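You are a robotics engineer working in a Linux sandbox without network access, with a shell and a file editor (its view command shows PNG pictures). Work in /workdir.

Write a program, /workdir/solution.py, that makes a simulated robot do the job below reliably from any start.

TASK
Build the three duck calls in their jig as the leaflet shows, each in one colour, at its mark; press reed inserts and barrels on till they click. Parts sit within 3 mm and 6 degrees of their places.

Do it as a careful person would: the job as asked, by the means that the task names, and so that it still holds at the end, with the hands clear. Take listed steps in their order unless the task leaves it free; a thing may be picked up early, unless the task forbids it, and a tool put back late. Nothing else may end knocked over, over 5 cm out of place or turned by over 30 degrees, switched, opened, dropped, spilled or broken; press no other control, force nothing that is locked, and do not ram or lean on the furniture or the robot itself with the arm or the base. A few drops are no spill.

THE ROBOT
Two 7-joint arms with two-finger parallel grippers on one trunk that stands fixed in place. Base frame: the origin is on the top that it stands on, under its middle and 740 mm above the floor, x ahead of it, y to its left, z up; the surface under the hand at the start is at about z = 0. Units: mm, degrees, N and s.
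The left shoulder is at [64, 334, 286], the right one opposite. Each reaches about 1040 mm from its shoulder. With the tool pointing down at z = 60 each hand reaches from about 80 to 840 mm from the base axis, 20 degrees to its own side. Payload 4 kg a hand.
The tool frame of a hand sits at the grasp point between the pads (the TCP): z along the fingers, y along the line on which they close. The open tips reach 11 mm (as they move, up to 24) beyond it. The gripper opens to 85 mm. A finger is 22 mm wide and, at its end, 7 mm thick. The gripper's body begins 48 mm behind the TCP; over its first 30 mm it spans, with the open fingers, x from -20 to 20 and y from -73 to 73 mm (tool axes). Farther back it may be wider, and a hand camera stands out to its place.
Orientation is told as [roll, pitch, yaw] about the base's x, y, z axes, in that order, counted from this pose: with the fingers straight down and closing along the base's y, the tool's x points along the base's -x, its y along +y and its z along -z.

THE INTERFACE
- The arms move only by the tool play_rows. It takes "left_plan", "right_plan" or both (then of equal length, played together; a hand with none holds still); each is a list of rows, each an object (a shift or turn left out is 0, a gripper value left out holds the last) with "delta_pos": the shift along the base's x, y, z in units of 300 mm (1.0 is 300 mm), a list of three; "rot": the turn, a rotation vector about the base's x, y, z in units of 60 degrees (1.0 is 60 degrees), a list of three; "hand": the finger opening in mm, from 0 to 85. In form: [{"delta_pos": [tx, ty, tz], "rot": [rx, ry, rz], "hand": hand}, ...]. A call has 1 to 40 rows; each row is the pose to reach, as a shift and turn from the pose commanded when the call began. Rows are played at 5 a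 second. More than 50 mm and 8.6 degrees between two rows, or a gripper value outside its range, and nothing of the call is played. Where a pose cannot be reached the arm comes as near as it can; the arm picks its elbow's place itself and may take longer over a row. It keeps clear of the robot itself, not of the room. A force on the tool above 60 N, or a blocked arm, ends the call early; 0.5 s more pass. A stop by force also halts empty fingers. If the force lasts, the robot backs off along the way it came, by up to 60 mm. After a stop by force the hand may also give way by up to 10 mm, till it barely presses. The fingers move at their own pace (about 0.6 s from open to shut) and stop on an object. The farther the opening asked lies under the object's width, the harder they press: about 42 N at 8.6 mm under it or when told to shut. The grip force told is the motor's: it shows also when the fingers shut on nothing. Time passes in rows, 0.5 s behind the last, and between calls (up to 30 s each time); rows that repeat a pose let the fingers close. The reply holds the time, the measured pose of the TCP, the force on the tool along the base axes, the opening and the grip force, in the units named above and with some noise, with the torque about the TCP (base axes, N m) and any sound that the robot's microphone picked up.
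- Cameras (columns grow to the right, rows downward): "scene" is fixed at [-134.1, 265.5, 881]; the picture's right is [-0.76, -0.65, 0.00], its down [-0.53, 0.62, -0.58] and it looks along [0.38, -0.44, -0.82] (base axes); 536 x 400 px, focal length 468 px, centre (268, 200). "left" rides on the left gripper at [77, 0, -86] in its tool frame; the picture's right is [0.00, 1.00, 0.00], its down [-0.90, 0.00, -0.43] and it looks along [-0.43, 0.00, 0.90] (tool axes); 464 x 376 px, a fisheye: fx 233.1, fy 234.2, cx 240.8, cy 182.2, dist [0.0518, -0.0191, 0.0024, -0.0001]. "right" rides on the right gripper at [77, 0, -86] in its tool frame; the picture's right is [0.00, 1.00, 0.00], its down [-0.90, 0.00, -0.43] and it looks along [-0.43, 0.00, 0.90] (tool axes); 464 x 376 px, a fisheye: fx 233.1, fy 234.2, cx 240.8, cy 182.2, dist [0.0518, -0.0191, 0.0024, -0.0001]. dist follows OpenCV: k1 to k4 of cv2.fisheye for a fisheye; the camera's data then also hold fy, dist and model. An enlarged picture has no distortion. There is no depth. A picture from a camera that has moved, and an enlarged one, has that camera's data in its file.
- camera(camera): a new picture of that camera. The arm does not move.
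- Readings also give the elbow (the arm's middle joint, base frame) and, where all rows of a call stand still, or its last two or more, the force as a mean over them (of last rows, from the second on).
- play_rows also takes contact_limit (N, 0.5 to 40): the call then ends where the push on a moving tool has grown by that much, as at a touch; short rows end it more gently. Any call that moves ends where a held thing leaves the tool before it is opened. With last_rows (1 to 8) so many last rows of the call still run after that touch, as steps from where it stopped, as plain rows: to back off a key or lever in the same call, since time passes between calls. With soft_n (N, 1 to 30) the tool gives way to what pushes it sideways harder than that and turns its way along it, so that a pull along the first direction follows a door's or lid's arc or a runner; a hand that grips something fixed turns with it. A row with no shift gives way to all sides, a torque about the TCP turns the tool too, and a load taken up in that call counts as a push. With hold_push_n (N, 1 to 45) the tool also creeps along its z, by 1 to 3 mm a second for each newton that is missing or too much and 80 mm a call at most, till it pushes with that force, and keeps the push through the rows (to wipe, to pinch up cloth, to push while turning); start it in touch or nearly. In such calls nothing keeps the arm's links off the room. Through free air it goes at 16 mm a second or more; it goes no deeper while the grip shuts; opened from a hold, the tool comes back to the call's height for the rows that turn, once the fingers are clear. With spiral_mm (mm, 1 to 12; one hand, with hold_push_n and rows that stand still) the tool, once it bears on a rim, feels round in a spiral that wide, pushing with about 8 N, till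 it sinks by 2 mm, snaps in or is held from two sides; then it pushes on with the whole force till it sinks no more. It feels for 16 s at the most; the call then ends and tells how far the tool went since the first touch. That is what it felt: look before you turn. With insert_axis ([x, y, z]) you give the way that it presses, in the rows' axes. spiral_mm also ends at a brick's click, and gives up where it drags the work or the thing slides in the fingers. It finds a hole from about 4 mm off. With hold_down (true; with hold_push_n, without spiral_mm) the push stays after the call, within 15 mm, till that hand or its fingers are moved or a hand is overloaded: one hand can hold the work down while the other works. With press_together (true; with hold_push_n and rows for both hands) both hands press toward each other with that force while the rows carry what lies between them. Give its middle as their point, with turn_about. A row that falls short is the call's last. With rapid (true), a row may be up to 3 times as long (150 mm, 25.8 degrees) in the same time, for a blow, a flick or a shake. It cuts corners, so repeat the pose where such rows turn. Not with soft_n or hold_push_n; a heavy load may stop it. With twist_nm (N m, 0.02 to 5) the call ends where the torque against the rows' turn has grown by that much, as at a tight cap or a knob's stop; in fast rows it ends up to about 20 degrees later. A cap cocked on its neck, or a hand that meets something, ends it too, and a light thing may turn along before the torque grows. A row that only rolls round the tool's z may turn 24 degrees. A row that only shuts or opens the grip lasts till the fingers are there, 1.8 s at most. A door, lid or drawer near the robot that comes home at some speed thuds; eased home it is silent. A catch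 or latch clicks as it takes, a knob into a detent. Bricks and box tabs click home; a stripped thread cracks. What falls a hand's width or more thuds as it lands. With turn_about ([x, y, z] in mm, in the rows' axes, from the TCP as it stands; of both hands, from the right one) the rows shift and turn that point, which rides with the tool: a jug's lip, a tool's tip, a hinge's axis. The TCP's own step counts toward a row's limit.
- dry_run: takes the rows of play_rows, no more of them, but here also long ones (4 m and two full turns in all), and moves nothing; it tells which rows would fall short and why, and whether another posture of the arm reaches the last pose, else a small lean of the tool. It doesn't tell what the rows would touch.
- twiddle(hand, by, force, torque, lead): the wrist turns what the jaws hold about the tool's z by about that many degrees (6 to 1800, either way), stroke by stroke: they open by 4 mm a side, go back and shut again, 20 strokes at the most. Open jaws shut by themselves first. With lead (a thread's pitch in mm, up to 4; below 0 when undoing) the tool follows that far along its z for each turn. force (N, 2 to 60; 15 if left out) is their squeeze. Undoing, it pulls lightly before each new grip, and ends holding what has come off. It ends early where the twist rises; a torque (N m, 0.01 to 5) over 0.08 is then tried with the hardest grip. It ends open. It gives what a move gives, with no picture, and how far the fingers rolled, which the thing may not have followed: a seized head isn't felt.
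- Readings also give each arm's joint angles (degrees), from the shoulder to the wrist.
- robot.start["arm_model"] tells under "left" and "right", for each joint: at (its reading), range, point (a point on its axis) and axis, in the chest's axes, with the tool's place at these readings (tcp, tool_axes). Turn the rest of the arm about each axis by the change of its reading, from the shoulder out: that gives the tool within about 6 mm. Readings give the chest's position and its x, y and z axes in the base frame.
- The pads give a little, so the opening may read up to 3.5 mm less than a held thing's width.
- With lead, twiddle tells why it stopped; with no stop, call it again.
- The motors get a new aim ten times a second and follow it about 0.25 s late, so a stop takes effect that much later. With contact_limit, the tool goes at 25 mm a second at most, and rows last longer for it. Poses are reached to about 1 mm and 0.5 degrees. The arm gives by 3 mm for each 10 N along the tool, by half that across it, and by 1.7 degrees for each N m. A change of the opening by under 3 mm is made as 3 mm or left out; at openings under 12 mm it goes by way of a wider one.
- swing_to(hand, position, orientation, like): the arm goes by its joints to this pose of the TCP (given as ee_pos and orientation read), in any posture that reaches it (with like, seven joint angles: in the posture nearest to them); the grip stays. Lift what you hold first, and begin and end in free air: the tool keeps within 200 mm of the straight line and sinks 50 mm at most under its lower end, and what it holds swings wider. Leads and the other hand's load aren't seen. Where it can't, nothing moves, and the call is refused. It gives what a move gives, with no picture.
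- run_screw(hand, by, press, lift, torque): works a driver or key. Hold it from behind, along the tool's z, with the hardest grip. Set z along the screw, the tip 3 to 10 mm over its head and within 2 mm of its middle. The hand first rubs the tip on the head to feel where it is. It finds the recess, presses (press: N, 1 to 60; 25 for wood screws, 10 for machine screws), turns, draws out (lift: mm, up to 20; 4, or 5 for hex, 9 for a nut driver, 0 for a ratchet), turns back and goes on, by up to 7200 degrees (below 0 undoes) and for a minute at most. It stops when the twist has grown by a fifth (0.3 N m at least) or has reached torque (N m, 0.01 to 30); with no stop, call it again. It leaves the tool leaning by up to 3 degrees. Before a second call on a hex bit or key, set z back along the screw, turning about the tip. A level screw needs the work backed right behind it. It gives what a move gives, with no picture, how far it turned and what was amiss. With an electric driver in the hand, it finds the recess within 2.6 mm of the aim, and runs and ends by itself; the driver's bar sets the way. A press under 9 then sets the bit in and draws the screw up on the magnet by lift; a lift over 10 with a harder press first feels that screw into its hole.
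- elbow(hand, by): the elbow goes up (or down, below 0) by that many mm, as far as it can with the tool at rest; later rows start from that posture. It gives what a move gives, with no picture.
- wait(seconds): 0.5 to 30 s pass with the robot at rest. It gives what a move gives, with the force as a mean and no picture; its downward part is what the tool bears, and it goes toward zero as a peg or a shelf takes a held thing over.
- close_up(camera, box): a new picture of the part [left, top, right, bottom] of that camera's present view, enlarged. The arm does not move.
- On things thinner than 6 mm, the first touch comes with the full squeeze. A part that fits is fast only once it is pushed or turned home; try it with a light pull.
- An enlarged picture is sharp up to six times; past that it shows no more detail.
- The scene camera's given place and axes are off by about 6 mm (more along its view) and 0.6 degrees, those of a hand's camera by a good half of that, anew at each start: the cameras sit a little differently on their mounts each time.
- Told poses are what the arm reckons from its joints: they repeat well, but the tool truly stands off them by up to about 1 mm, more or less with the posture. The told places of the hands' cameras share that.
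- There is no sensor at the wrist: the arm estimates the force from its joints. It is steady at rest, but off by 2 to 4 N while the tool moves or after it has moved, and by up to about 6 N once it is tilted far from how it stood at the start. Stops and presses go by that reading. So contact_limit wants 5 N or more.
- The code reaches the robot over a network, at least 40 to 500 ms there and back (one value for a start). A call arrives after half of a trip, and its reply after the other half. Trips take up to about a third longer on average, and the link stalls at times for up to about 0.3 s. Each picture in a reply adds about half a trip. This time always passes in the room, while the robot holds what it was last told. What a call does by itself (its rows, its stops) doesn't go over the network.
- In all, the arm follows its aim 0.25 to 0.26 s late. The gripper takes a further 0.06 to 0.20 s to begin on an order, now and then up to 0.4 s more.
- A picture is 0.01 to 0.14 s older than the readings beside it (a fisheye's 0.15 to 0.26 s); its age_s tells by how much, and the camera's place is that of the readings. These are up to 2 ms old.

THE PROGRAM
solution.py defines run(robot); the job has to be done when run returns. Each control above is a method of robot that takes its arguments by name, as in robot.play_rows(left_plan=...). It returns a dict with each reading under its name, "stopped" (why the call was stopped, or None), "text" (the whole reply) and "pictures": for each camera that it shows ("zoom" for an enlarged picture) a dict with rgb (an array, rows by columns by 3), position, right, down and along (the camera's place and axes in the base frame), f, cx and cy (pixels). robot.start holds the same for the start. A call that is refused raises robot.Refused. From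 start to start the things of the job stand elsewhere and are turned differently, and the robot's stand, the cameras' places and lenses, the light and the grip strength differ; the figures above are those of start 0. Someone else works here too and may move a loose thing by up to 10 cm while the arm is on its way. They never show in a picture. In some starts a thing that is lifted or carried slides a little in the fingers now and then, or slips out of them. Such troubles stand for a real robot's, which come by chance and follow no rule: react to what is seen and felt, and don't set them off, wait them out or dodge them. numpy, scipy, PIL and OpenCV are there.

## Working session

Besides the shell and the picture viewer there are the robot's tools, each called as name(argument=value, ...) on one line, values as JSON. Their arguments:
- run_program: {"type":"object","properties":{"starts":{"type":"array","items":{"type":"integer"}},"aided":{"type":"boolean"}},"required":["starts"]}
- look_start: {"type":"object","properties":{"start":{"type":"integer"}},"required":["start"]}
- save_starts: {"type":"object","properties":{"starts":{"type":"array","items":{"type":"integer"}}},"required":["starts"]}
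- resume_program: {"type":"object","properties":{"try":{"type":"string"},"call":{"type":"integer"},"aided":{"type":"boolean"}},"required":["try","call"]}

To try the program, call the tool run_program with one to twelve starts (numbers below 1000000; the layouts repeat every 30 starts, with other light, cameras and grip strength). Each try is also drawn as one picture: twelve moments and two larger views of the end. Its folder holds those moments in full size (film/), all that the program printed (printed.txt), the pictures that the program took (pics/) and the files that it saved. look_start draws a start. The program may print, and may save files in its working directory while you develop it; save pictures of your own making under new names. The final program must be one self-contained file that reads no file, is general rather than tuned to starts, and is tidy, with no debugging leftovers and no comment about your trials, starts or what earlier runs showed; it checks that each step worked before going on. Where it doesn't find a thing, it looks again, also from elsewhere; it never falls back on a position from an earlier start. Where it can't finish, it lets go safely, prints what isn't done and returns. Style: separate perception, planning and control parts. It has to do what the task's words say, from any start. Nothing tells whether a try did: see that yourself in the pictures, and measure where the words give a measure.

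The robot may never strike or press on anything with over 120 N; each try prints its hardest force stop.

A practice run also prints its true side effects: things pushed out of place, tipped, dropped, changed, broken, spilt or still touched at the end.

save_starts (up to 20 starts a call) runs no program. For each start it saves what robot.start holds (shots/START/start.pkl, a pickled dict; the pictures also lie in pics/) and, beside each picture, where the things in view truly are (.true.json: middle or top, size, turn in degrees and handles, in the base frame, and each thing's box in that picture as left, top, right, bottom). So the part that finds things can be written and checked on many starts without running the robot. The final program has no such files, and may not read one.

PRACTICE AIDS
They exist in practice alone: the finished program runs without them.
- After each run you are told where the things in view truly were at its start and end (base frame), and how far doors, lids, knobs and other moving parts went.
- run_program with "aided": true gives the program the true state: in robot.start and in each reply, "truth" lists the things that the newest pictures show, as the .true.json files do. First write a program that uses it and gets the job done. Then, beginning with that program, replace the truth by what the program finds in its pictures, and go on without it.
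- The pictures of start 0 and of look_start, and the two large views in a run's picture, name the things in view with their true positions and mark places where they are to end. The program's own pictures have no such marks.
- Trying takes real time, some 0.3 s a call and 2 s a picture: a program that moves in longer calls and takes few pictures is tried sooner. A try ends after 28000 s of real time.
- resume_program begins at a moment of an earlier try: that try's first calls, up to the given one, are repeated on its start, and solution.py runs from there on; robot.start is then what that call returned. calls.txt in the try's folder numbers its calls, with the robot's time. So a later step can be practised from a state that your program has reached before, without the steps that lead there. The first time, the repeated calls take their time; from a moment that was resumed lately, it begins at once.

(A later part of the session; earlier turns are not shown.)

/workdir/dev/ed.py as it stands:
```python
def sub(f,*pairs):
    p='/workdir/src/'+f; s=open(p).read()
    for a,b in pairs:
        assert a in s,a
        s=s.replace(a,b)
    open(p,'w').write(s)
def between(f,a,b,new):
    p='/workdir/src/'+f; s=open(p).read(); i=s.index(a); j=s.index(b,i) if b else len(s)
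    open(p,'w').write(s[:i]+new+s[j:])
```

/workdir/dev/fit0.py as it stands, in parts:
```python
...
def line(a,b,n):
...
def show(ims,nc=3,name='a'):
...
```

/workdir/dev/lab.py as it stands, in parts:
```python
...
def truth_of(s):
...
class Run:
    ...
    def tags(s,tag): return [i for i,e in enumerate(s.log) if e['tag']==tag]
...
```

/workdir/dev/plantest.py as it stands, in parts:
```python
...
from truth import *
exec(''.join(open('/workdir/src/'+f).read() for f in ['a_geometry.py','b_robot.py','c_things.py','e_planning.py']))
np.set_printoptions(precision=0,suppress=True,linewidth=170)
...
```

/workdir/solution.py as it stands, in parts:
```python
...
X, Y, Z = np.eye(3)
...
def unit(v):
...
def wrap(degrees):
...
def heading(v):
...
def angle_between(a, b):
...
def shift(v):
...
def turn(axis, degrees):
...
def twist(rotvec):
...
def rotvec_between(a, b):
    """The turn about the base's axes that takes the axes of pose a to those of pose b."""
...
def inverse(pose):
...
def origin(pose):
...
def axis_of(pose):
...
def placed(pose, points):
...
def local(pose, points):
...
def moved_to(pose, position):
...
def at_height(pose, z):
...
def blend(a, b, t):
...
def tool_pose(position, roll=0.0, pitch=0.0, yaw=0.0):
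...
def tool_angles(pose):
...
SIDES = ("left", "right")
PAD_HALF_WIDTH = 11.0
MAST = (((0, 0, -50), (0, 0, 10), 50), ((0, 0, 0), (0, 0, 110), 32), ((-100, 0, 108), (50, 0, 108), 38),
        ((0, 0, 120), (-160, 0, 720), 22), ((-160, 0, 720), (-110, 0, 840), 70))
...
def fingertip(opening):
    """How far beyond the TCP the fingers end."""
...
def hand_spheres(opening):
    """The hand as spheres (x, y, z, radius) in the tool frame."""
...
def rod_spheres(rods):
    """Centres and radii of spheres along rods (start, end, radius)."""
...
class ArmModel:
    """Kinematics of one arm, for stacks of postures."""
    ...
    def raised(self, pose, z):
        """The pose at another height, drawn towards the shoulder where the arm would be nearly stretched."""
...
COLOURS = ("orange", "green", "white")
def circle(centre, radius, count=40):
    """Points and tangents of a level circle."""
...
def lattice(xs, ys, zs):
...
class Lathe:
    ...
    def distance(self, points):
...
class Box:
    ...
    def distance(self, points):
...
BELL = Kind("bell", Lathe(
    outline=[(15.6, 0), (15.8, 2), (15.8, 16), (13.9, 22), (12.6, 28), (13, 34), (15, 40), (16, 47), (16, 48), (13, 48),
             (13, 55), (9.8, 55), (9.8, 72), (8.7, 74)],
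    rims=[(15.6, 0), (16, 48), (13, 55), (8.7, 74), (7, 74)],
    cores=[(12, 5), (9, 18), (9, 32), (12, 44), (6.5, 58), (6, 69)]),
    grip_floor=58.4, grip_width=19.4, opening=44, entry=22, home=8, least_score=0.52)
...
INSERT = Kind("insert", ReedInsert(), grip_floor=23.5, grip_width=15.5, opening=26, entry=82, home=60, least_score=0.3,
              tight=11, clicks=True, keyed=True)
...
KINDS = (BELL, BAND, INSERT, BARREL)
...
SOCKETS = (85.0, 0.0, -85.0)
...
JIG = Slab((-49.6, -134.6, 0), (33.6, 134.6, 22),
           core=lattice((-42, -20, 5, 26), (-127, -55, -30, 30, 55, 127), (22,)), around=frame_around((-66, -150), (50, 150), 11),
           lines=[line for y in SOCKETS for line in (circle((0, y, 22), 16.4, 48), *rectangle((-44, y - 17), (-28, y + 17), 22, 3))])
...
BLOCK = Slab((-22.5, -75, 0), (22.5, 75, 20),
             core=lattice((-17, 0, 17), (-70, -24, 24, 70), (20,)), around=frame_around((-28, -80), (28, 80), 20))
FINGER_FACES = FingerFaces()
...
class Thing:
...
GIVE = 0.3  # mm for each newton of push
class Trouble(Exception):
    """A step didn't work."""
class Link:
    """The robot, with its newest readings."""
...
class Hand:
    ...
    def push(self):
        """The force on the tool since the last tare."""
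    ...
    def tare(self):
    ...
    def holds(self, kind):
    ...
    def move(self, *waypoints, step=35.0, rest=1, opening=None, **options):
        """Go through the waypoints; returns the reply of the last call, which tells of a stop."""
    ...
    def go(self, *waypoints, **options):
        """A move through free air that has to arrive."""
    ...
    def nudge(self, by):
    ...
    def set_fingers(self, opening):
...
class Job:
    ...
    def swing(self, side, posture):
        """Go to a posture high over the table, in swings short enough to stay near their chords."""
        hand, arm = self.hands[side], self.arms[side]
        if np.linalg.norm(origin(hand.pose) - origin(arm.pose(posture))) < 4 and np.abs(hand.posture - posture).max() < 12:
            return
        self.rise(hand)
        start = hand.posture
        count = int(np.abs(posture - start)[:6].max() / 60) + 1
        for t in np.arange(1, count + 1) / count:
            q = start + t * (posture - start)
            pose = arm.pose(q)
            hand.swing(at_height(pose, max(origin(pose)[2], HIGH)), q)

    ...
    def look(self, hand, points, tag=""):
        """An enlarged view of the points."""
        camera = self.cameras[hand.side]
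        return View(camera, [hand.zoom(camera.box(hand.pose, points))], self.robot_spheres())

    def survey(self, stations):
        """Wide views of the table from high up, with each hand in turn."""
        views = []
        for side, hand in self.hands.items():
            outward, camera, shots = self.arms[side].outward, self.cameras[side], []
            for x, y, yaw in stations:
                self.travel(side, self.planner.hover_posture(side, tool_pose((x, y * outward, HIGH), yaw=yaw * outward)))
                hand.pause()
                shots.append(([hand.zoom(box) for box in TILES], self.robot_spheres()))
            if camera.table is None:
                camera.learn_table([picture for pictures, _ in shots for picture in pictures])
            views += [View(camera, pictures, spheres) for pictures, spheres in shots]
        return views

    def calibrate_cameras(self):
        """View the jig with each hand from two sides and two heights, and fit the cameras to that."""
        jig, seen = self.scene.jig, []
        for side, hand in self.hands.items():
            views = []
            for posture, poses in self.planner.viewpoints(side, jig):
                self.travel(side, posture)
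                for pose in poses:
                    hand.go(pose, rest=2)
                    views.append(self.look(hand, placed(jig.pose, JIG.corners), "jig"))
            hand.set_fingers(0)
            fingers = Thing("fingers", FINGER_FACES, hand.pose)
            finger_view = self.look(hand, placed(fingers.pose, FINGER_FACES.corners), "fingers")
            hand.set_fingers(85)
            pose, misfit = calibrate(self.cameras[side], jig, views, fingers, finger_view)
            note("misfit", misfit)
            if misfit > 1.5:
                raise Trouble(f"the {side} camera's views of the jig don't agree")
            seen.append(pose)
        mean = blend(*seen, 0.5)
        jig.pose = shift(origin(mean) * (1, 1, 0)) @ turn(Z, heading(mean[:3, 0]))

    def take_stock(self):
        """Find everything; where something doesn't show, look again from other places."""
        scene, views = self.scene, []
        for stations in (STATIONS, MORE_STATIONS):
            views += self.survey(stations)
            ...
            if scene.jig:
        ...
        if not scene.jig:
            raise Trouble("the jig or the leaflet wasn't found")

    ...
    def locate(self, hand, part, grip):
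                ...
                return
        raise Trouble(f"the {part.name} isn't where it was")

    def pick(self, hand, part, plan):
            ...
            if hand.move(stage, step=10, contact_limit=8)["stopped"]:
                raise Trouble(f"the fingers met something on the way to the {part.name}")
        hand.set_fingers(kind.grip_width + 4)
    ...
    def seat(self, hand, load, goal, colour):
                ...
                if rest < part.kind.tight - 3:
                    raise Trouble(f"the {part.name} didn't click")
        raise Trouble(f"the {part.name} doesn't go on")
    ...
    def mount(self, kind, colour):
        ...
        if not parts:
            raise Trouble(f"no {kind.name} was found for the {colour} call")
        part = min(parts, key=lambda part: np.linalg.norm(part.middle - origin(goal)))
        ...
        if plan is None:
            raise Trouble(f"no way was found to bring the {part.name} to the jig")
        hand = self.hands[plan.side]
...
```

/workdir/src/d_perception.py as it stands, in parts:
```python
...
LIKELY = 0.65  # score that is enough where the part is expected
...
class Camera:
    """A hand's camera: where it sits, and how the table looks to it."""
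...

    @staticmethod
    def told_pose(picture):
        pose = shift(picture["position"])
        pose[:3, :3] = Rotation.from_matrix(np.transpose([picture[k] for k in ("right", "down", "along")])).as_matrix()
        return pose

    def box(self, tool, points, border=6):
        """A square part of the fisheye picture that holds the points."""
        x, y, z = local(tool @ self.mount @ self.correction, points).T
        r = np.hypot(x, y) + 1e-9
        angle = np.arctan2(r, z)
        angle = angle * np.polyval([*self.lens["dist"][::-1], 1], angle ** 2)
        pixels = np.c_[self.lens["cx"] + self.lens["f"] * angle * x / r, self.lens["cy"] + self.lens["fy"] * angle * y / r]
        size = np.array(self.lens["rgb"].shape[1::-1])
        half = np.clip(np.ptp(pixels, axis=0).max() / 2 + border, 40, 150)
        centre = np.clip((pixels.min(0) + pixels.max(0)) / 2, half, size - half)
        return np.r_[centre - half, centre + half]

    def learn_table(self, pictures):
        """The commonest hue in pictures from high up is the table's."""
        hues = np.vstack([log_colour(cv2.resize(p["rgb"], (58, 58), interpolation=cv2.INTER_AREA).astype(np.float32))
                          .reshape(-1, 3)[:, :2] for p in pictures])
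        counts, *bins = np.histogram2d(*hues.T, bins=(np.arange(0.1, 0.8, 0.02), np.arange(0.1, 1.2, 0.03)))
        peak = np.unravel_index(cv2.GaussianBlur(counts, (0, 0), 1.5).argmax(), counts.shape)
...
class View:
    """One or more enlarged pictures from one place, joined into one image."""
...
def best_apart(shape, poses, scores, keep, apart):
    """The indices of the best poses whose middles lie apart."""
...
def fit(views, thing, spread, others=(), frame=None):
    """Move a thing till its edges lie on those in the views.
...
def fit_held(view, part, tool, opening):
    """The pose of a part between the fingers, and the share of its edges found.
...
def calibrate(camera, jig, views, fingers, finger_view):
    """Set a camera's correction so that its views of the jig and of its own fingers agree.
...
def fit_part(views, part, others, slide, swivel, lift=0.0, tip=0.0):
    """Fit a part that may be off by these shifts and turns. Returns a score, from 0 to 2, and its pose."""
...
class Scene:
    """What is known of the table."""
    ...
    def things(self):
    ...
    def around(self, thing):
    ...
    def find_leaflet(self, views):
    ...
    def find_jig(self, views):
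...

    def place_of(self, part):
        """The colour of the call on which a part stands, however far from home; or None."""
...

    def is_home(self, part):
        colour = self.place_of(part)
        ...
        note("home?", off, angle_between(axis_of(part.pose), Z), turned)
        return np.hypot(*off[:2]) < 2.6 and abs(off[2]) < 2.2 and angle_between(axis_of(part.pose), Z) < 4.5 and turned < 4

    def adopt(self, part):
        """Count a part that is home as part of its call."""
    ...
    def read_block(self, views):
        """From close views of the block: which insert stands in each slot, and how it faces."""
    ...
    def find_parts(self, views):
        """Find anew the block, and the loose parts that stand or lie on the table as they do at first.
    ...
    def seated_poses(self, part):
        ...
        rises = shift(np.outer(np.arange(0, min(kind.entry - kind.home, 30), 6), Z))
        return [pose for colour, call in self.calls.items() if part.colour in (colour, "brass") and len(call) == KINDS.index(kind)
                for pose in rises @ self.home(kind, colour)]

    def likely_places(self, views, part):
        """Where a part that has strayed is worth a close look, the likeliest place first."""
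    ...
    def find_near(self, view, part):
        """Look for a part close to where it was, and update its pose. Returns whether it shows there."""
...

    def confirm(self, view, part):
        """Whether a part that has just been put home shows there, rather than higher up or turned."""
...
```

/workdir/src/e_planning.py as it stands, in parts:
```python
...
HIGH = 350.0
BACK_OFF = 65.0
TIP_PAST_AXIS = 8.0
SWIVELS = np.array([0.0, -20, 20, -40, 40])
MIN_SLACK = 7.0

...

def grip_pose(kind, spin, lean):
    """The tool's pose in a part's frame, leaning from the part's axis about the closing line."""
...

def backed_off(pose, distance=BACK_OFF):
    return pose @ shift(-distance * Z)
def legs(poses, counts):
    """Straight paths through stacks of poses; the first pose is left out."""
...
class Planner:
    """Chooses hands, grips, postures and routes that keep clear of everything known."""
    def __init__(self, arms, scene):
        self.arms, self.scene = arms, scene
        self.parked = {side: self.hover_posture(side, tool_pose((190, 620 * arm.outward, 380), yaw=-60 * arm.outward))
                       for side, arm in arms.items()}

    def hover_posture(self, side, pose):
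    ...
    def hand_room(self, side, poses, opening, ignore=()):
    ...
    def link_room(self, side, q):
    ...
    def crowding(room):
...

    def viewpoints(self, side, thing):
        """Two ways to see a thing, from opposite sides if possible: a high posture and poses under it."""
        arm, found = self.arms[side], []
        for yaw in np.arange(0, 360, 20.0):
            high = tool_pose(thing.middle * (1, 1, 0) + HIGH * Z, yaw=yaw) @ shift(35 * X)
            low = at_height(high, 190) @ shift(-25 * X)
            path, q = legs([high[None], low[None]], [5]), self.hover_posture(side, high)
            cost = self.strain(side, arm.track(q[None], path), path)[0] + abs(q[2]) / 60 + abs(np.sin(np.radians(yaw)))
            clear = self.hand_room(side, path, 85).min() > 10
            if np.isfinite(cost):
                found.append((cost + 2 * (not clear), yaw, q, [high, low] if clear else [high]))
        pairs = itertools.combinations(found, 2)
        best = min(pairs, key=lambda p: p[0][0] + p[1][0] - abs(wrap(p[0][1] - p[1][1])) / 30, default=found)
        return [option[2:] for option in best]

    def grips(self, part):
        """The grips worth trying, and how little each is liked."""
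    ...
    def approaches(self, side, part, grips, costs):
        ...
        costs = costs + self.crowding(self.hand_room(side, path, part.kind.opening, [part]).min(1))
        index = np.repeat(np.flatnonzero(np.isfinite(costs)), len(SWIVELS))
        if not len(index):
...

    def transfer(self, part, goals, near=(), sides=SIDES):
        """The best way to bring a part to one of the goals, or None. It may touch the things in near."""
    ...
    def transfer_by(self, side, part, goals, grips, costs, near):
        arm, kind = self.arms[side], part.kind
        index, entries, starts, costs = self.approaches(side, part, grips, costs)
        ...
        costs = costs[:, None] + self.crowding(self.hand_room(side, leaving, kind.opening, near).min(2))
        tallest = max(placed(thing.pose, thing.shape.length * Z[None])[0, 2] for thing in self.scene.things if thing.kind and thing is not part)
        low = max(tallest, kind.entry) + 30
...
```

```bash
cd /workdir/dev; cat > e1.py <<'E'
from ed import *
between('d_perception.py','    def confirm(',None,
'''    def shows(self, view, part):
        """Whether a part shows where it is thought to be."""
        score, _ = fit_part([view], part, self.around(part), 1.5, 1.5, 1.5)
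        note("done", score)
        return score > LIKELY

    def verify(self, views, part):
        """Measure a part of a call in close views; one that isn't home counts as loose again."""
        self.calls[self.colour_under(part.pose)].remove(part)
        for slack in (1, 0.4):
            score, part.pose = fit_part(views, part, self.around(part), 2 * slack, 2 * slack, 3 * slack, 2 * slack)
        note("verify", part.name, score)
        if score > LIKELY:
            self.adopt(part)
''')
between('d_perception.py','    def place_of(','    def is_home',
'''    def colour_under(self, pose):
        """The colour of the socket that a pose is over, or None."""
        return next((colour for colour in COLOURS if np.hypot(*origin(pose - self.home(BELL, colour))[:2]) < 8), None)

    def open_calls(self, part):
        """The colours of the calls whose next part this can be."""
        return [colour for colour, call in self.calls.items() if part.colour in (colour, "brass") and len(call) == KINDS.index(part.kind)]

    def place_of(self, part):
        """The colour of the call that a loose part stands on as its next part, however far from home; or None."""
        colour = self.colour_under(part.pose)
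        return colour if part.upright and colour in self.open_calls(part) else None

''')
sub('d_perception.py',("np.hypot(*off[:2]) < 2.6 and","np.hypot(*off[:2]) < 4 and"),
('''        return [pose for colour, call in self.calls.items() if part.colour in (colour, "brass") and len(call) == KINDS.index(kind)
                for pose in rises @ self.home(kind, colour)]
''','''        return [pose for colour in self.open_calls(part) for pose in rises @ self.home(kind, colour)]
'''))

# planning
between('e_planning.py','def grip_pose(','def backed_off',
'''def grip_poses(part, spin, lean):
    """The tool's poses in a part's frame: spun about the part's axis, and leaning from it about the closing line."""
    kind, cos, sin = part.kind, np.cos(np.radians(lean)), np.abs(np.sin(np.radians(lean)))
    height = np.maximum(kind.grip_floor + TIP_PAST_AXIS * cos + PAD_HALF_WIDTH * sin,
                        kind.shape.length - (PALM_ROOM - kind.shape.radius * sin) / np.maximum(cos, 1e-3))
    grips = (shift(height[:, None] * Z) @ tool_pose(np.zeros(3), pitch=lean, yaw=spin)
             @ shift((TIP_PAST_AXIS - fingertip(kind.grip_width)) * Z))
    if part.upright:
        return grips
    # Where the table is in the way, the pads' lowest corners take the part, nearer to its foot.
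    excess = np.maximum(TIP_PAST_AXIS * sin + PAD_HALF_WIDTH * cos + 1.5 - kind.lying[0], 0)
    return shift(excess[:, None] * (part.pose[2, :3] - 2 * Z)) @ grips


''')
sub('e_planning.py',("TIP_PAST_AXIS = 8.0\n","TIP_PAST_AXIS = 8.0\nPALM_ROOM = 55.0  # how far a part may reach from the grip towards the palm\n"),
("""        self.arms, self.scene = arms, scene
""","""        self.arms, self.scene = arms, scene
        self.random = np.random.default_rng(0)
"""),
("""    def viewpoints(self, side, thing):
        \"\"\"Two ways to see a thing, from opposite sides if possible: a high posture and poses under it.\"\"\"
        arm, found = self.arms[side], []
        for yaw in np.arange(0, 360, 20.0):
            high = tool_pose(thing.middle * (1, 1, 0) + HIGH * Z, yaw=yaw) @ shift(35 * X)
            low = at_height(high, 190) @ shift(-25 * X)
""","""    def viewpoints(self, side, place):
        \"\"\"Two ways to see a place, from opposite sides if possible: a high posture and poses under it.

        Returns a cost and the ways.
        \"\"\"
        arm, found = self.arms[side], []
        for yaw in np.arange(0, 360, 20.0):
            high = tool_pose(place * (1, 1, 0) + HIGH * Z, yaw=yaw) @ shift(35 * X)
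            low = at_height(high, max(190, place[2] + 110)) @ shift(-25 * X)
"""),
("""            clear = self.hand_room(side, path, 85).min() > 10
            if np.isfinite(cost):
""","""            clear = self.hand_room(side, path, 85).min() > 10
            if np.isfinite(cost) and min(self.hand_room(side, high, 85), self.link_room(side, q)) > 0:
"""),
("""        pairs = itertools.combinations(found, 2)
        best = min(pairs, key=lambda p: p[0][0] + p[1][0] - abs(wrap(p[0][1] - p[1][1])) / 30, default=found)
        return [option[2:] for option in best]
""","""        pairs = [(a[0] + b[0] - abs(wrap(a[1] - b[1])) / 30, [a[2:], b[2:]]) for a, b in itertools.combinations(found, 2)]
        return min(pairs, key=lambda pair: pair[0], default=(np.inf, [way[2:] for way in found]))
"""))
between('e_planning.py','    def grips(self, part):','        index = np.repeat(',
'''    @staticmethod
    def grips(part, steep):
        """The grips worth trying, and how little each is liked; steep ones are a last resort."""
        level = heading(part.pose[2, :3])
        if part.upright:
            spins = (0, 180) if part.kind.keyed else level + np.arange(0, 360, 30)
            spin, lean = np.reshape(np.meshgrid(spins, (-45, 45, -60, 60) if steep else (0, -15, 15, -30, 30)), (2, -1))
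            return grip_poses(part, spin, lean), np.maximum(lean / 5, -lean / 8)
        lean, flipped = np.reshape(np.meshgrid((75, 90) if steep else (35, 45, 55, 65), (0, 1)), (2, -1))
        return grip_poses(part, level + 180 * (1 - flipped), lean * (2 * flipped - 1)), np.abs(lean - 45) / 10 + 3 * flipped

    def stacked_with(self, part, *poses):
        """A part, and the others on the axes of the poses: the fingers work closely around these."""
        return [part, *(thing for thing in self.scene.things if thing.kind and thing.upright and any(
            np.hypot(*origin(thing.pose - pose)[:2]) < 8 for pose in poses))]

    def approaches(self, side, part, grips, costs):
        """For each way to reach the part: the grip's index, the postures at entry and grasp, and a cost."""
        arm, grasps = self.arms[side], part.pose @ grips
        above = backed_off(grasps)
        path = legs([grasps, grasps, above, arm.raised(above, HIGH)], (1, 4, 6))
        costs = costs + self.crowding(self.hand_room(side, path, part.kind.opening, self.stacked_with(part, part.pose)).min(1))
''')
between('e_planning.py','    def transfer(self','        arm, kind = self.arms[side], part.kind',
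'''    def transfer(self, part, goals, steep=False, variety=0.0):
        """The best way to bring a part to one of the goals, or None. With variety, less liked ways get their turn."""
        grips, costs = self.grips(part, steep)
        found = [self.transfer_by(side, part, goals, grips, costs + self.random.uniform(0, variety, len(costs))) for side in SIDES]
        return min(filter(None, found), key=lambda plan: plan.cost, default=None)

    def resting_places(self, part):
        """Poses in which to put a part down, as it is now, on the freest spots within easy reach."""
        spots = lattice(np.arange(240, 481, 30), np.arange(-480, 481, 30), (20,))
        room = np.min([thing.distance(spots) for thing in self.scene.around(part)], axis=0)
        merit = np.minimum(room, 130) - 0.05 * np.linalg.norm(spots - part.middle, axis=1)
        spots = spots[best_apart(part.shape, shift(spots), merit * (room > 55), 4, 90)] * (1, 1, 0)
        height, tilt = (part.shape.length / 2, 0) if part.upright else part.kind.lying
        levelled = twist(unit(np.cross(Z, axis_of(part.pose))) * (tilt - angle_between(axis_of(part.pose), Z))) @ moved_to(part.pose, 0)
        poses = shift(spots + height * Z)[:, None] @ turn(Z, np.arange(0, 360, 30.0)) @ levelled @ shift(-part.shape.middle)
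        return poses.reshape(-1, 4, 4)

    def detour(self, part, goals, variety):
        """A way to put a part down somewhere from where it can be brought to the goals, or None."""
        start, places = part.pose, self.resting_places(part)
        while len(places):
            plan = self.transfer(part, places, False, variety) or self.transfer(part, places, True, variety)
            if plan is None:
                break
            part.pose = plan.goal
            onward, part.pose = self.transfer(part, goals), start
            if onward:
                return plan
            alike = (np.linalg.norm(origin(places - plan.goal), axis=1) < 85) & (angle_between(axis_of(places), axis_of(plan.goal)) < 50)
            places = places[~alike]
        return None

    def transfer_by(self, side, part, goals, grips, costs):
        near = self.stacked_with(part, part.pose, goals[0])
''')
sub('e_planning.py',("tallest = max(placed(thing.pose, thing.shape.length * Z[None])[0, 2] for thing in self.scene.things if thing.kind and thing is not part)",
"tallest = max((placed(thing.pose, thing.shape.hull)[:, 2].max() for thing in self.scene.around(part) if thing.kind), default=0)"))
E
python3 e1.py; cat > ../src/g_job.py <<'E'


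# ======================================================================================
# Control: getting about and looking
# ======================================================================================

STATIONS = ((230, 500, -90), (310, 330, 90), (230, 40, 90), (400, 190, -90))
MORE_STATIONS = ((90, 590, -30), (430, 500, -120), (200, 180, 170), (470, 60, 120))
TILES = [(x, y, x + 130, y + 130) for y in (2, 112) for x in (56, 176, 296)]


class Rig:
    """Both arms with their cameras."""

    def __init__(self, robot, scene):
        self.link = Link(robot)
        self.hands = {side: Hand(side, self.link) for side in SIDES}
        self.arms = {side: ArmModel(side, robot.start) for side in SIDES}
        self.cameras = {side: Camera(side, robot.start) for side in SIDES}
        self.planner = Planner(self.arms, scene)

    def rise(self, hand):
        if origin(hand.pose)[2] < HIGH - 5:
            hand.go(self.arms[hand.side].raised(hand.pose, HIGH), rest=0)

    def swing(self, side, posture):
        """Go to a posture high over the table, in swings short enough to stay near their chords."""
        hand, arm = self.hands[side], self.arms[side]
        if np.linalg.norm(origin(hand.pose) - origin(arm.pose(posture))) < 4 and np.abs(hand.posture - posture).max() < 12:
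            return
        self.rise(hand)
        start = hand.posture
        count = int(np.abs(posture - start)[:6].max() / 60) + 1
        for t in np.arange(1, count + 1) / count:
            q = start + t * (posture - start)
            pose = arm.pose(q)
            hand.swing(at_height(pose, max(origin(pose)[2], HIGH)), q)

    def travel(self, side, posture):
        """Bring one arm to a posture, with the other out of its way. Returns its hand."""
        for other in SIDES:
            if other != side:
                self.swing(other, self.planner.parked[other])
        self.swing(side, posture)
        return self.hands[side]

    def park(self):
        for hand in self.hands.values():
            self.rise(hand)
        for side in sorted(SIDES, key=lambda side: -origin(self.hands[side].pose)[1] * self.arms[side].outward):
            self.swing(side, self.planner.parked[side])

    def robot_spheres(self):
        rods = [rod for side in SIDES for rod in self.arms[side].rods(self.hands[side].posture)[:4]]
        centres, radii = rod_spheres([*MAST, *rods])
        for hand in self.hands.values():
            spheres = hand_spheres(hand.opening)
            centres, radii = np.vstack([centres, placed(hand.pose, spheres[:, :3])]), np.r_[radii, spheres[:, 3]]
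        return centres, radii

    def look(self, hand, points, tag=""):
        """An enlarged view of the points."""
        camera = self.cameras[hand.side]
        return View(camera, [hand.zoom(camera.box(hand.pose, points))], self.robot_spheres())

    def survey(self, stations):
        """Wide views of the table from high up, with each hand in turn."""
        views = []
        for side in SIDES:
            outward, camera, shots = self.arms[side].outward, self.cameras[side], []
            for x, y, yaw in stations:
                hand = self.travel(side, self.planner.hover_posture(side, tool_pose((x, y * outward, HIGH), yaw=yaw * outward)))
                hand.set_fingers(85)
                shots.append(([hand.zoom(box) for box in TILES], self.robot_spheres()))
            if camera.table is None:
                camera.learn_table([picture for pictures, _ in shots for picture in pictures])
            views += [View(camera, pictures, spheres) for pictures, spheres in shots]
        return views

    def study(self, *regions, sides=SIDES, tag=""):
        """For each region (a set of points), close views from two sides and two heights."""
        place, views = np.vstack(regions).mean(0), [[] for _ in regions]
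        options = {side: self.planner.viewpoints(side, place) for side in sides}
        side = min(options, key=lambda side: options[side][0])
        for posture, poses in options[side][1]:
            hand = self.travel(side, posture)
            for pose in poses:
                hand.go(pose, opening=85, rest=2)
                for seen, points in zip(views, regions):
                    seen.append(self.look(hand, points, tag))
        return views


class Stocktaker:
    """Keeps the scene up to date."""

    def __init__(self, rig, scene):
        self.rig, self.scene = rig, scene
        self.calibrated = False

    def calibrate_cameras(self):
        """View the jig and the shut fingers with each hand, and fit the cameras to that."""
        jig, seen = self.scene.jig, []
        for side, hand in self.rig.hands.items():
            views, = self.rig.study(placed(jig.pose, JIG.corners), sides=[side], tag="jig")
            hand.set_fingers(0)
            fingers = Thing("fingers", FINGER_FACES, hand.pose)
            finger_view = self.rig.look(hand, placed(fingers.pose, FINGER_FACES.corners), "fingers")
            pose, misfit = calibrate(self.rig.cameras[side], jig, views, fingers, finger_view)
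            note("misfit", misfit)
            if misfit > 1.5:
                self.scene.jig = None
                raise Trouble(f"the {side} camera's views of the jig don't agree")
            seen.append(pose)
        mean = blend(*seen, 0.5)
        jig.pose = shift(origin(mean) * (1, 1, 0)) @ turn(Z, heading(mean[:3, 0]))
        self.calibrated = True

    def examine(self, part, place):
        """Look closely for a part at a place. If it isn't there, it is left without a pose."""
        reach = part.shape.length / 2 + 22
        views, = self.rig.study(place + lattice((-reach, reach), (-reach, reach), (0,)), place + reach * Z[None], tag="study " + part.name)[:1]
        part.pose = None
        if views and self.scene.examine(views, part, place):
            self.scene.adopt(part)

    def track_down(self, part, views):
        """Examine a part where it seems to be, and then wherever else the views suggest."""
        if part.pose is not None:
            self.examine(part, part.middle)
        if part.pose is None:
            for place in self.scene.likely_places(views, part):
                self.examine(part, place)
                if part.pose is not None:
                    break

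    def take_stock(self, doubted=()):
        """Find everything anew, with a close look at the doubted parts; look from more places for what doesn't show."""
        scene, views = self.scene, []
        for stations in (STATIONS, MORE_STATIONS):
            views += self.rig.survey(stations)
            scene.find_leaflet(views)
            if scene.leaflet and not scene.jig:
                scene.find_jig(views)
            if not scene.jig:
                continue
            scene.find_parts(views)
            if not self.calibrated:
                self.calibrate_cameras()
                scene.find_parts(views)
            if scene.block and any(part.kind is INSERT for part in scene.loose):
                scene.read_block(*self.rig.study(placed(scene.block.pose, BLOCK.corners * (1, 1, 3.7)), tag="block"))
            for part in scene.loose:
                if part.pose is None or part in doubted:
                    self.track_down(part, views)
            if all(part.pose is not None for part in scene.parts):
                return
        if not scene.jig:
            raise Trouble("the jig or the leaflet wasn't found")

    def check(self, kind):
        """Measure the calls' top parts of one kind. Returns those that aren't home after all."""
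        parts = [call[-1] for call in self.scene.calls.values() if call and call[-1].kind is kind]
        regions = [placed(part.pose, kind.shape.middle + 1.4 * (kind.shape.corners - kind.shape.middle)) for part in parts]
        for part, views in zip(parts, self.rig.study(*regions, tag="check") if parts else []):
            self.scene.verify(views, part)
        return [part for part in parts if part in self.scene.loose]


# ======================================================================================
# Control: handling one part
# ======================================================================================

HOVER = 45.0
TOUCH = 9.0
PRESS = 40.0
FEELING = ([(0, 0, 0)], [(0, 0, 0), *circle(0, 1.7, 6)[0]], circle(0, 3, 10)[0])


class Errand:
    """One hand takes one part along a plan."""

    def __init__(self, rig, scene, part, plan):
        self.rig, self.scene, self.part, self.plan = rig, scene, part, plan
        self.kind, self.hand = part.kind, rig.hands[plan.side]
        self.held = None      # the part's pose in the tool frame
        self.taken_at = None  # the tool's pose at the grasp
        self.backed = True    # the part stands on something, so the fingers may open

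    @property
    def pose(self):
        return self.hand.pose @ self.held

    @property
    def rest(self):
        """How far above home the part is."""
        return origin(self.pose)[2] - self.kind.home

    def tool_for(self, pose):
        return pose @ inverse(self.held)

    def require_hold(self):
        if not self.hand.holds(self.kind):
            raise Trouble(f"the {self.part.name} isn't between the fingers")

    def perform(self, deliver):
        """Take the part and deliver it. Whatever happens, the hand ends empty and clear of it."""
        self.rig.travel(self.plan.side, self.plan.posture)
        self.locate()
        try:
            self.grasp()
            deliver(self)
        except Trouble:
            if not self.backed and self.hand.holds(self.kind):
                self.put_back()
            raise
        finally:
            self.let_go()

    def locate(self):
        """Hover over the part and look at it till the hand stands right."""
        part = self.part
        for _ in range(3):
            before = part.pose
            self.hand.go(backed_off(part.pose @ self.plan.grip), opening=self.kind.opening, rest=2)
            points = placed(part.pose, part.shape.corners)
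            view = self.rig.look(self.hand, np.vstack([points + (9, 9, 0), points - (9, 9, 0)]), "pick")
            if not self.scene.find_near(view, part) or np.linalg.norm(rotvec_between(before, part.pose)) > 20:
                break
            if np.linalg.norm(origin(part.pose) - origin(before)) < 6:
                return
        raise Trouble(f"the {part.name} isn't where it was")

    def grasp(self):
        hand, part = self.hand, self.part
        grasp = part.pose @ self.plan.grip
        hand.tare()
        for stage in (backed_off(grasp, 45), backed_off(grasp, 8), grasp):
            if hand.move(stage, step=10, contact_limit=8)["stopped"] and np.linalg.norm(origin(hand.pose - grasp)) > 2:
                raise Trouble(f"the fingers met something on the way to the {part.name}")
        hand.set_fingers(self.kind.grip_width + 4)
        hand.set_fingers(0)
        note("grip", hand.opening, origin(hand.pose) - origin(grasp), hand.push)
        self.require_hold()
        part.pose = shift(-hand.pose[:3, 1] * local(hand.pose, part.middle)[1]) @ part.pose
        self.held, self.taken_at = inverse(hand.pose) @ part.pose, hand.pose

    def carry(self):
        hand, route = self.hand, self.plan.route
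        self.backed = False
        hand.go(shift(25 * Z) @ hand.pose, step=10, rest=0)
        hand.go(at_height(hand.pose, origin(route[0])[2]), *route[1:], step=28, rest=0)
        self.require_hold()

    def set_down(self, tool):
        """Lower the tool from above to a pose at which the part should touch down."""
        self.hand.go(at_height(tool, origin(self.hand.pose)[2]), shift(15 * Z) @ tool, step=15)
        self.hand.tare()
        self.hand.move(shift(-4 * Z) @ tool, step=3, contact_limit=6)
        self.backed = True

    def put_back(self):
        hand, route = self.hand, self.plan.route
        nearest = np.argmin(np.linalg.norm(origin(route - hand.pose), axis=1) + np.linalg.norm(rotvec_between(route, hand.pose), axis=1))
        hand.go(at_height(hand.pose, origin(route[0])[2]), *route[nearest::-1], step=28)
        self.set_down(self.taken_at)

    def let_go(self):
        hand = self.hand
        for _ in range(4):
            if np.linalg.norm(hand.push) < 5 or not hand.holds(self.kind):
                break
            hand.nudge(hand.push * (GIVE / 2, GIVE / 2, GIVE) * 0.9)
        hand.set_fingers(max(self.kind.opening, min(hand.opening + 8, 85)))
        hand.go(backed_off(hand.pose), step=15, rest=2)

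    def sight(self):
        """From above the goal, see how the part sits in the hand. Returns the goal as this hand sees it."""
        hand, scene, part, goal = self.hand, self.scene, self.part, self.plan.goal
        hand.go(self.tool_for(at_height(goal, self.kind.entry + HOVER)), step=15, rest=2)
        self.require_hold()
        part.pose = self.pose
        ring = circle(origin(goal) * (1, 1, 0) + 22 * Z, 50, 8)[0]
        view = self.rig.look(hand, np.vstack([placed(part.pose, part.shape.corners), ring]), "hover")
        part.pose, _ = fit_held(view, part, hand.pose, hand.opening)
        self.held = inverse(hand.pose) @ part.pose
        jig, jig_share, _ = fit([view], scene.jig, (1, 1, 0, 0, 0, 0.15), scene.around(scene.jig))
        seen = shift(origin(jig @ inverse(scene.jig.pose) @ goal - goal))
        note("jig", jig_share, origin(seen))
        return seen @ goal

    def lower(self, goal):
        """Lower the part into its call, as far as it goes without pressing."""
        hand, kind = self.hand, self.kind
        hand.go(self.tool_for(at_height(goal, kind.entry + 15)), step=12)
        for height in (9, 3):
            hand.nudge(origin(at_height(goal, kind.entry + height) - self.pose) * (0.6, 0.6, 1))
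        hand.tare()
        way = (origin(goal - self.pose) + kind.tight * Z) * (0.5, 0.5, 1)
        hand.move(shift(way) @ hand.pose, step=3, contact_limit=7)
        note("lowered", origin(self.pose - goal), hand.push)

    def press(self, depth):
        """Push the part down till it clicks or stops, at most till it is depth above home."""
        hand, kind, link = self.hand, self.kind, self.rig.link
        link.clicked = False
        for _ in range(50):
            limit = PRESS if kind.clicks and self.rest < kind.tight else TOUCH
            if link.clicked or hand.push[2] > limit or self.rest < depth or not hand.holds(kind):
                break
            hand.nudge(-2 * Z)
        self.part.pressed |= link.clicked or hand.push[2] > PRESS
        note("pressed", _, origin(self.pose - self.plan.goal), hand.push, link.clicked)
        self.require_hold()
        self.backed = link.clicked or self.rest < max(kind.tight - 3, 3.5, depth + 3)

    def heed_touch(self):
        """A part that touches a ledge too early has slid down in the fingers."""
        foot = origin(self.pose)[2]
        slid = min((foot - ledge for ledge in self.kind.ledges), key=lambda slid: abs(slid - 2), default=0)
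        if 1.5 < slid < 10:
            self.held = inverse(self.hand.pose) @ shift(-slid * Z) @ self.pose

    def put_on(self, depth=-8.0):
        """Carry the part to its call and put it on; where it meets a rim, look again and feel around."""
        self.carry()
        for offsets in FEELING:
            goal = self.sight()
            for offset in offsets:
                self.lower(shift(offset) @ goal)
                self.press(depth)
                if self.backed:
                    return
            self.heed_touch()
        raise Trouble(f"the {self.part.name} doesn't go on")

    def stand_on(self):
        """Put the part on only till it stands in its call."""
        self.put_on(self.kind.tight - 1)

    def press_home(self):
        """Turn a part that stands in its call to face the right way, and press it home."""
        foot = origin(self.pose)
        turned = [*(self.plan.route[1:] @ self.held), self.plan.goal]
        self.hand.go(*(self.tool_for(moved_to(pose, foot)) for pose in turned))
        self.hand.tare()
        self.press(-8.0)
        if not self.backed:
            self.put_on()

    def lay_down(self):
        self.carry()
        self.set_down(self.tool_for(self.plan.goal))


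# ======================================================================================
# Control: the job
# ======================================================================================

ATTEMPTS = 7
ROUNDS = 3


class Job:
    def __init__(self, robot):
        self.scene = Scene()
        self.rig = Rig(robot, self.scene)
        self.stocktaker = Stocktaker(self.rig, self.scene)
        self.up_to_date = False
        self.doubted = []

    def choose(self, kind, colour):
        """The loose part that is to go on a call next."""
        parts = [part for part in self.scene.loose if part.kind is kind and part.colour in (colour, "brass") and part.pose is not None]
        if not parts:
            raise Trouble(f"no {kind.name} was found for the {colour} call")
        return min(parts, key=lambda part: np.linalg.norm(part.middle - origin(self.scene.home(kind, colour))))

    def plan(self, part, colour, variety):
        """The next errand for a part: its plan, and how it ends."""
        planner, kind, home = self.rig.planner, part.kind, self.scene.home(part.kind, colour)
        goals = home[None] if kind.keyed else home @ turn(Z, np.arange(0, 360, 30.0))
        direct = planner.transfer(part, goals, False, variety)
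        if kind.clicks and self.scene.place_of(part):
            plan, deliver = direct or planner.transfer(part, goals, True, variety), Errand.press_home
        elif direct is None and (detour := planner.detour(part, goals, variety)):
            plan, deliver = detour, Errand.lay_down
        else:
            plan = direct or planner.transfer(part, goals, True, variety)
            deliver = Errand.stand_on if kind is INSERT and not part.upright else Errand.put_on
        if plan is None:
            raise Trouble(f"no way was found to bring the {part.name} to the jig")
        return plan, deliver

    def advance(self, kind, colour, variety):
        """Bring a call's next part home, or to where it can be brought home from."""
        part = self.choose(kind, colour)
        self.doubted = [other for other in self.scene.loose if other.name == part.name]
        plan, deliver = self.plan(part, colour, variety)
        note("==", part.name, plan.side, plan.cost, deliver.__name__, tool_angles(part.pose @ plan.grip), tool_angles(plan.goal @ plan.grip))
        errand = Errand(self.rig, self.scene, part, plan)
        errand.perform(deliver)
        part.pose = plan.goal
        if deliver in (Errand.lay_down, Errand.stand_on):
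            self.stocktaker.examine(part, part.middle)
        elif self.scene.shows(self.rig.look(errand.hand, placed(part.pose, part.shape.corners * 1.3), "done"), part):
            self.scene.adopt(part)
        else:
            raise Trouble(f"the {part.name} doesn't show on its call")
        if kind.clicks and deliver in (Errand.put_on, Errand.press_home) and part in self.scene.loose:
            raise Trouble(f"the {part.name} didn't click")

    def build(self, kind, colour):
        """Give a call its next part; after any trouble, take stock and try again."""
        call, troubles = self.scene.calls[colour], 0
        for _ in range(ATTEMPTS):
            try:
                if not self.up_to_date:
                    self.stocktaker.take_stock(self.doubted)
                    self.up_to_date = True
                if len(call) == KINDS.index(kind):
                    self.advance(kind, colour, 2.0 * troubles)
                if len(call) != KINDS.index(kind):
                    return
            except Trouble as trouble:
                print(f"{colour} call: {trouble}")
                note("TROUBLE", self.rig.link.readings["clock"], trouble)
                self.up_to_date, troubles = False, troubles + 1

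    def stage(self, kind):
        """One step of the leaflet, for all the calls that are ready for it."""
        for _ in range(ROUNDS):
            for colour in COLOURS:
                if len(self.scene.calls[colour]) == KINDS.index(kind):
                    self.build(kind, colour)
            self.doubted = self.stocktaker.check(kind)
            if not self.doubted:
                return
            note("TROUBLE check", [p.name for p in self.doubted])
            self.up_to_date = False

    def work(self):
        try:
            self.rig.park()
            for kind in KINDS:
                self.stage(kind)
            self.rig.park()
        except Trouble as trouble:
            print(trouble)
        for colour, call in self.scene.calls.items():
            if len(call) < len(KINDS):
                print(f"Not done: the {colour} call lacks its {', '.join(kind.name for kind in KINDS[len(call):])}.")


def run(robot):
    Job(robot).work()
E
cat > footer.py <<'E'


import pickle, traceback, time
np.set_printoptions(precision=2, suppress=True, linewidth=200)
LOG = []; NOTES = open('notes.txt', 'w'); DROP = 0.0; DROP_KINDS = ('bell', 'band', 'insert', 'barrel')
def note(*a): print(*[round(float(v), 2) if isinstance(v, (float, np.floating)) else v for v in a], file=NOTES, flush=True)
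_look, _run, _carry, _sight = Rig.look, run, Errand.carry, Errand.sight
def zoom(self, box):
    r = self.link.call("close_up", camera=self.side, box=[int(v) for v in box]); p = r["pictures"]["zoom"]
    q = dict(p); q['rgb'] = cv2.imencode('.png', p['rgb'])[1]
    LOG.append(dict(side=self.side, pic=q, truth=r.get('truth'), r={k: v for k, v in self.link.readings.items() if k not in ('pictures', 'text', 'truth')}, tag='tile')); return p
def look(self, hand, points, tag=''):
    v = _look(self, hand, points, tag); S = self.planner.scene
    LOG[-1].update(tag=tag, table=v.camera.table, corr=v.camera.correction, things=[(t.name, t.pose.copy()) for t in S.things], calls={c: [S.parts.index(p) for p in k] for c, k in S.calls.items()},
                   parts=[(None if p.pose is None else p.pose.copy(), p.pressed) for p in S.parts], sockets=S.sockets)
    if tag in ('pick', 'hover', 'done') or LOG[-2]['tag'] != tag: note('pic', len(LOG) - 1, tag, 't', self.link.readings['clock'])
    return v
Hand.zoom, Rig.look = zoom, look
DROPPED = set()
def drop(e, poses, mode):
    e.hand.move(*poses, step=28, rest=0, opening=e.kind.grip_width + 7); e.hand.set_fingers(e.kind.grip_width + 7); e.hand.set_fingers(0)
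    note('DROP', mode, origin(e.pose)); raise Trouble('dropped on purpose')
def carry(e):
    key = id(e.part); e.mode = None
    if key not in DROPPED and e.kind.name in DROP_KINDS and RANDOM.random() < DROP:
        DROPPED.add(key); e.mode = RANDOM.choice(['lift', 'route', 'route', 'route', 'hover'])
    if e.mode in ('lift', 'route'):
        hand, route = e.hand, e.plan.route; hand.go(shift(25 * Z) @ hand.pose, step=10, rest=0)
        if e.mode == 'lift': drop(e, [shift(20 * Z) @ hand.pose], 'lift')
        k = RANDOM.integers(0, 12); hand.go(at_height(hand.pose, origin(route[0])[2]), *route[1:k + 1], step=28, rest=0); drop(e, route[k + 1:k + 3], f'route{k}')
    _carry(e)
def sight(e):
    if getattr(e, 'mode', None) == 'hover':
        e.hand.go(e.tool_for(at_height(e.plan.goal, e.kind.entry + RANDOM.uniform(10, HOVER))), step=15, rest=0); drop(e, [e.hand.pose], 'hover')
    return _sight(e)
Errand.carry, Errand.sight = carry, sight
def run(robot):
    global RANDOM
    RANDOM = np.random.default_rng(int(robot.start['pictures']['left']['rgb'].sum()))
    try: _run(robot)
    except Exception: note(traceback.format_exc()); print(traceback.format_exc()[-200:])
    pickle.dump((dict(robot.start), LOG), open('log.pkl', 'wb'))
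E
cat > ../src/build.sh <<'E'
cd /workdir/src; cat [a-g]_*.py ../dev/footer.py > ../solution.py; echo "$1" >> ../solution.py; python3 -m py_compile ../solution.py; python3 -m pyflakes ../solution.py 2>/dev/null | head
E
sh ../src/build.sh; cat > p1.py <<'E'
from lab import *
def scene_of(s,R=None):
    W=truth_of(s); S=Scene(); S.sockets=dict(zip(COLOURS,SOCKETS))
    for t in W:
        if t.name=='leaflet': S.leaflet=t
        elif t.name=='block': S.block=t
        else:
            p=next((p for p in S.parts if p.kind is t.kind and p.colour==t.colour and p.pose is None),None)
            if p: p.pose=t.pose
    return S
if __name__=='__main__':
  for d in sys.argv[1:]:
    R=Run(d); s=int(d.split('start')[1]); S=scene_of(s); S.jig=R.things(R.tags('pick')[0])[1]
    J=Job.__new__(Job); J.scene=S
    class rig: planner=Planner(R.arms,S)
    J.rig=rig; out=[]; t0=time.time()
    for k in KINDS:
        for c in COLOURS:
            for _ in range(3):
                try: p=J.choose(k,c); plan,dl=J.plan(p,c,0)
                except Trouble as e: out.append('FAIL '+k.name); S.calls[c].append(p); break
                out.append(f"{k.name[:3]}{plan.side[0]}{plan.cost:.0f}"+('' if dl is Errand.put_on else f"({dl.__name__} {tool_angles(p.pose@plan.grip).round()} {origin(plan.goal).round()})")); p.pose=plan.goal
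                if dl is Errand.put_on: S.calls[c].append(p); break
    print(s,*out,round(time.time()-t0))
E
python3 p1.py 023_start10 023_start13 023_start11
```

```text
10 belr2 bell1 bell11(lay_down [   0.  -45. -122.] [ 240. -360.    0.]) bell2 banr2 banl2 banl1 insl7 insl6 insl5 barl2 FAIL barrel barl9 10
13 belr0 belr0 bell0 banr1 banl4 banr11 insl4 insr4 insr4 barr9 barl5 barr7 7
11 bell0 bell0 belr2 banr1 banr1 banr3 insl4 insl4 insr3 barl8 barr7 barr3 7
```

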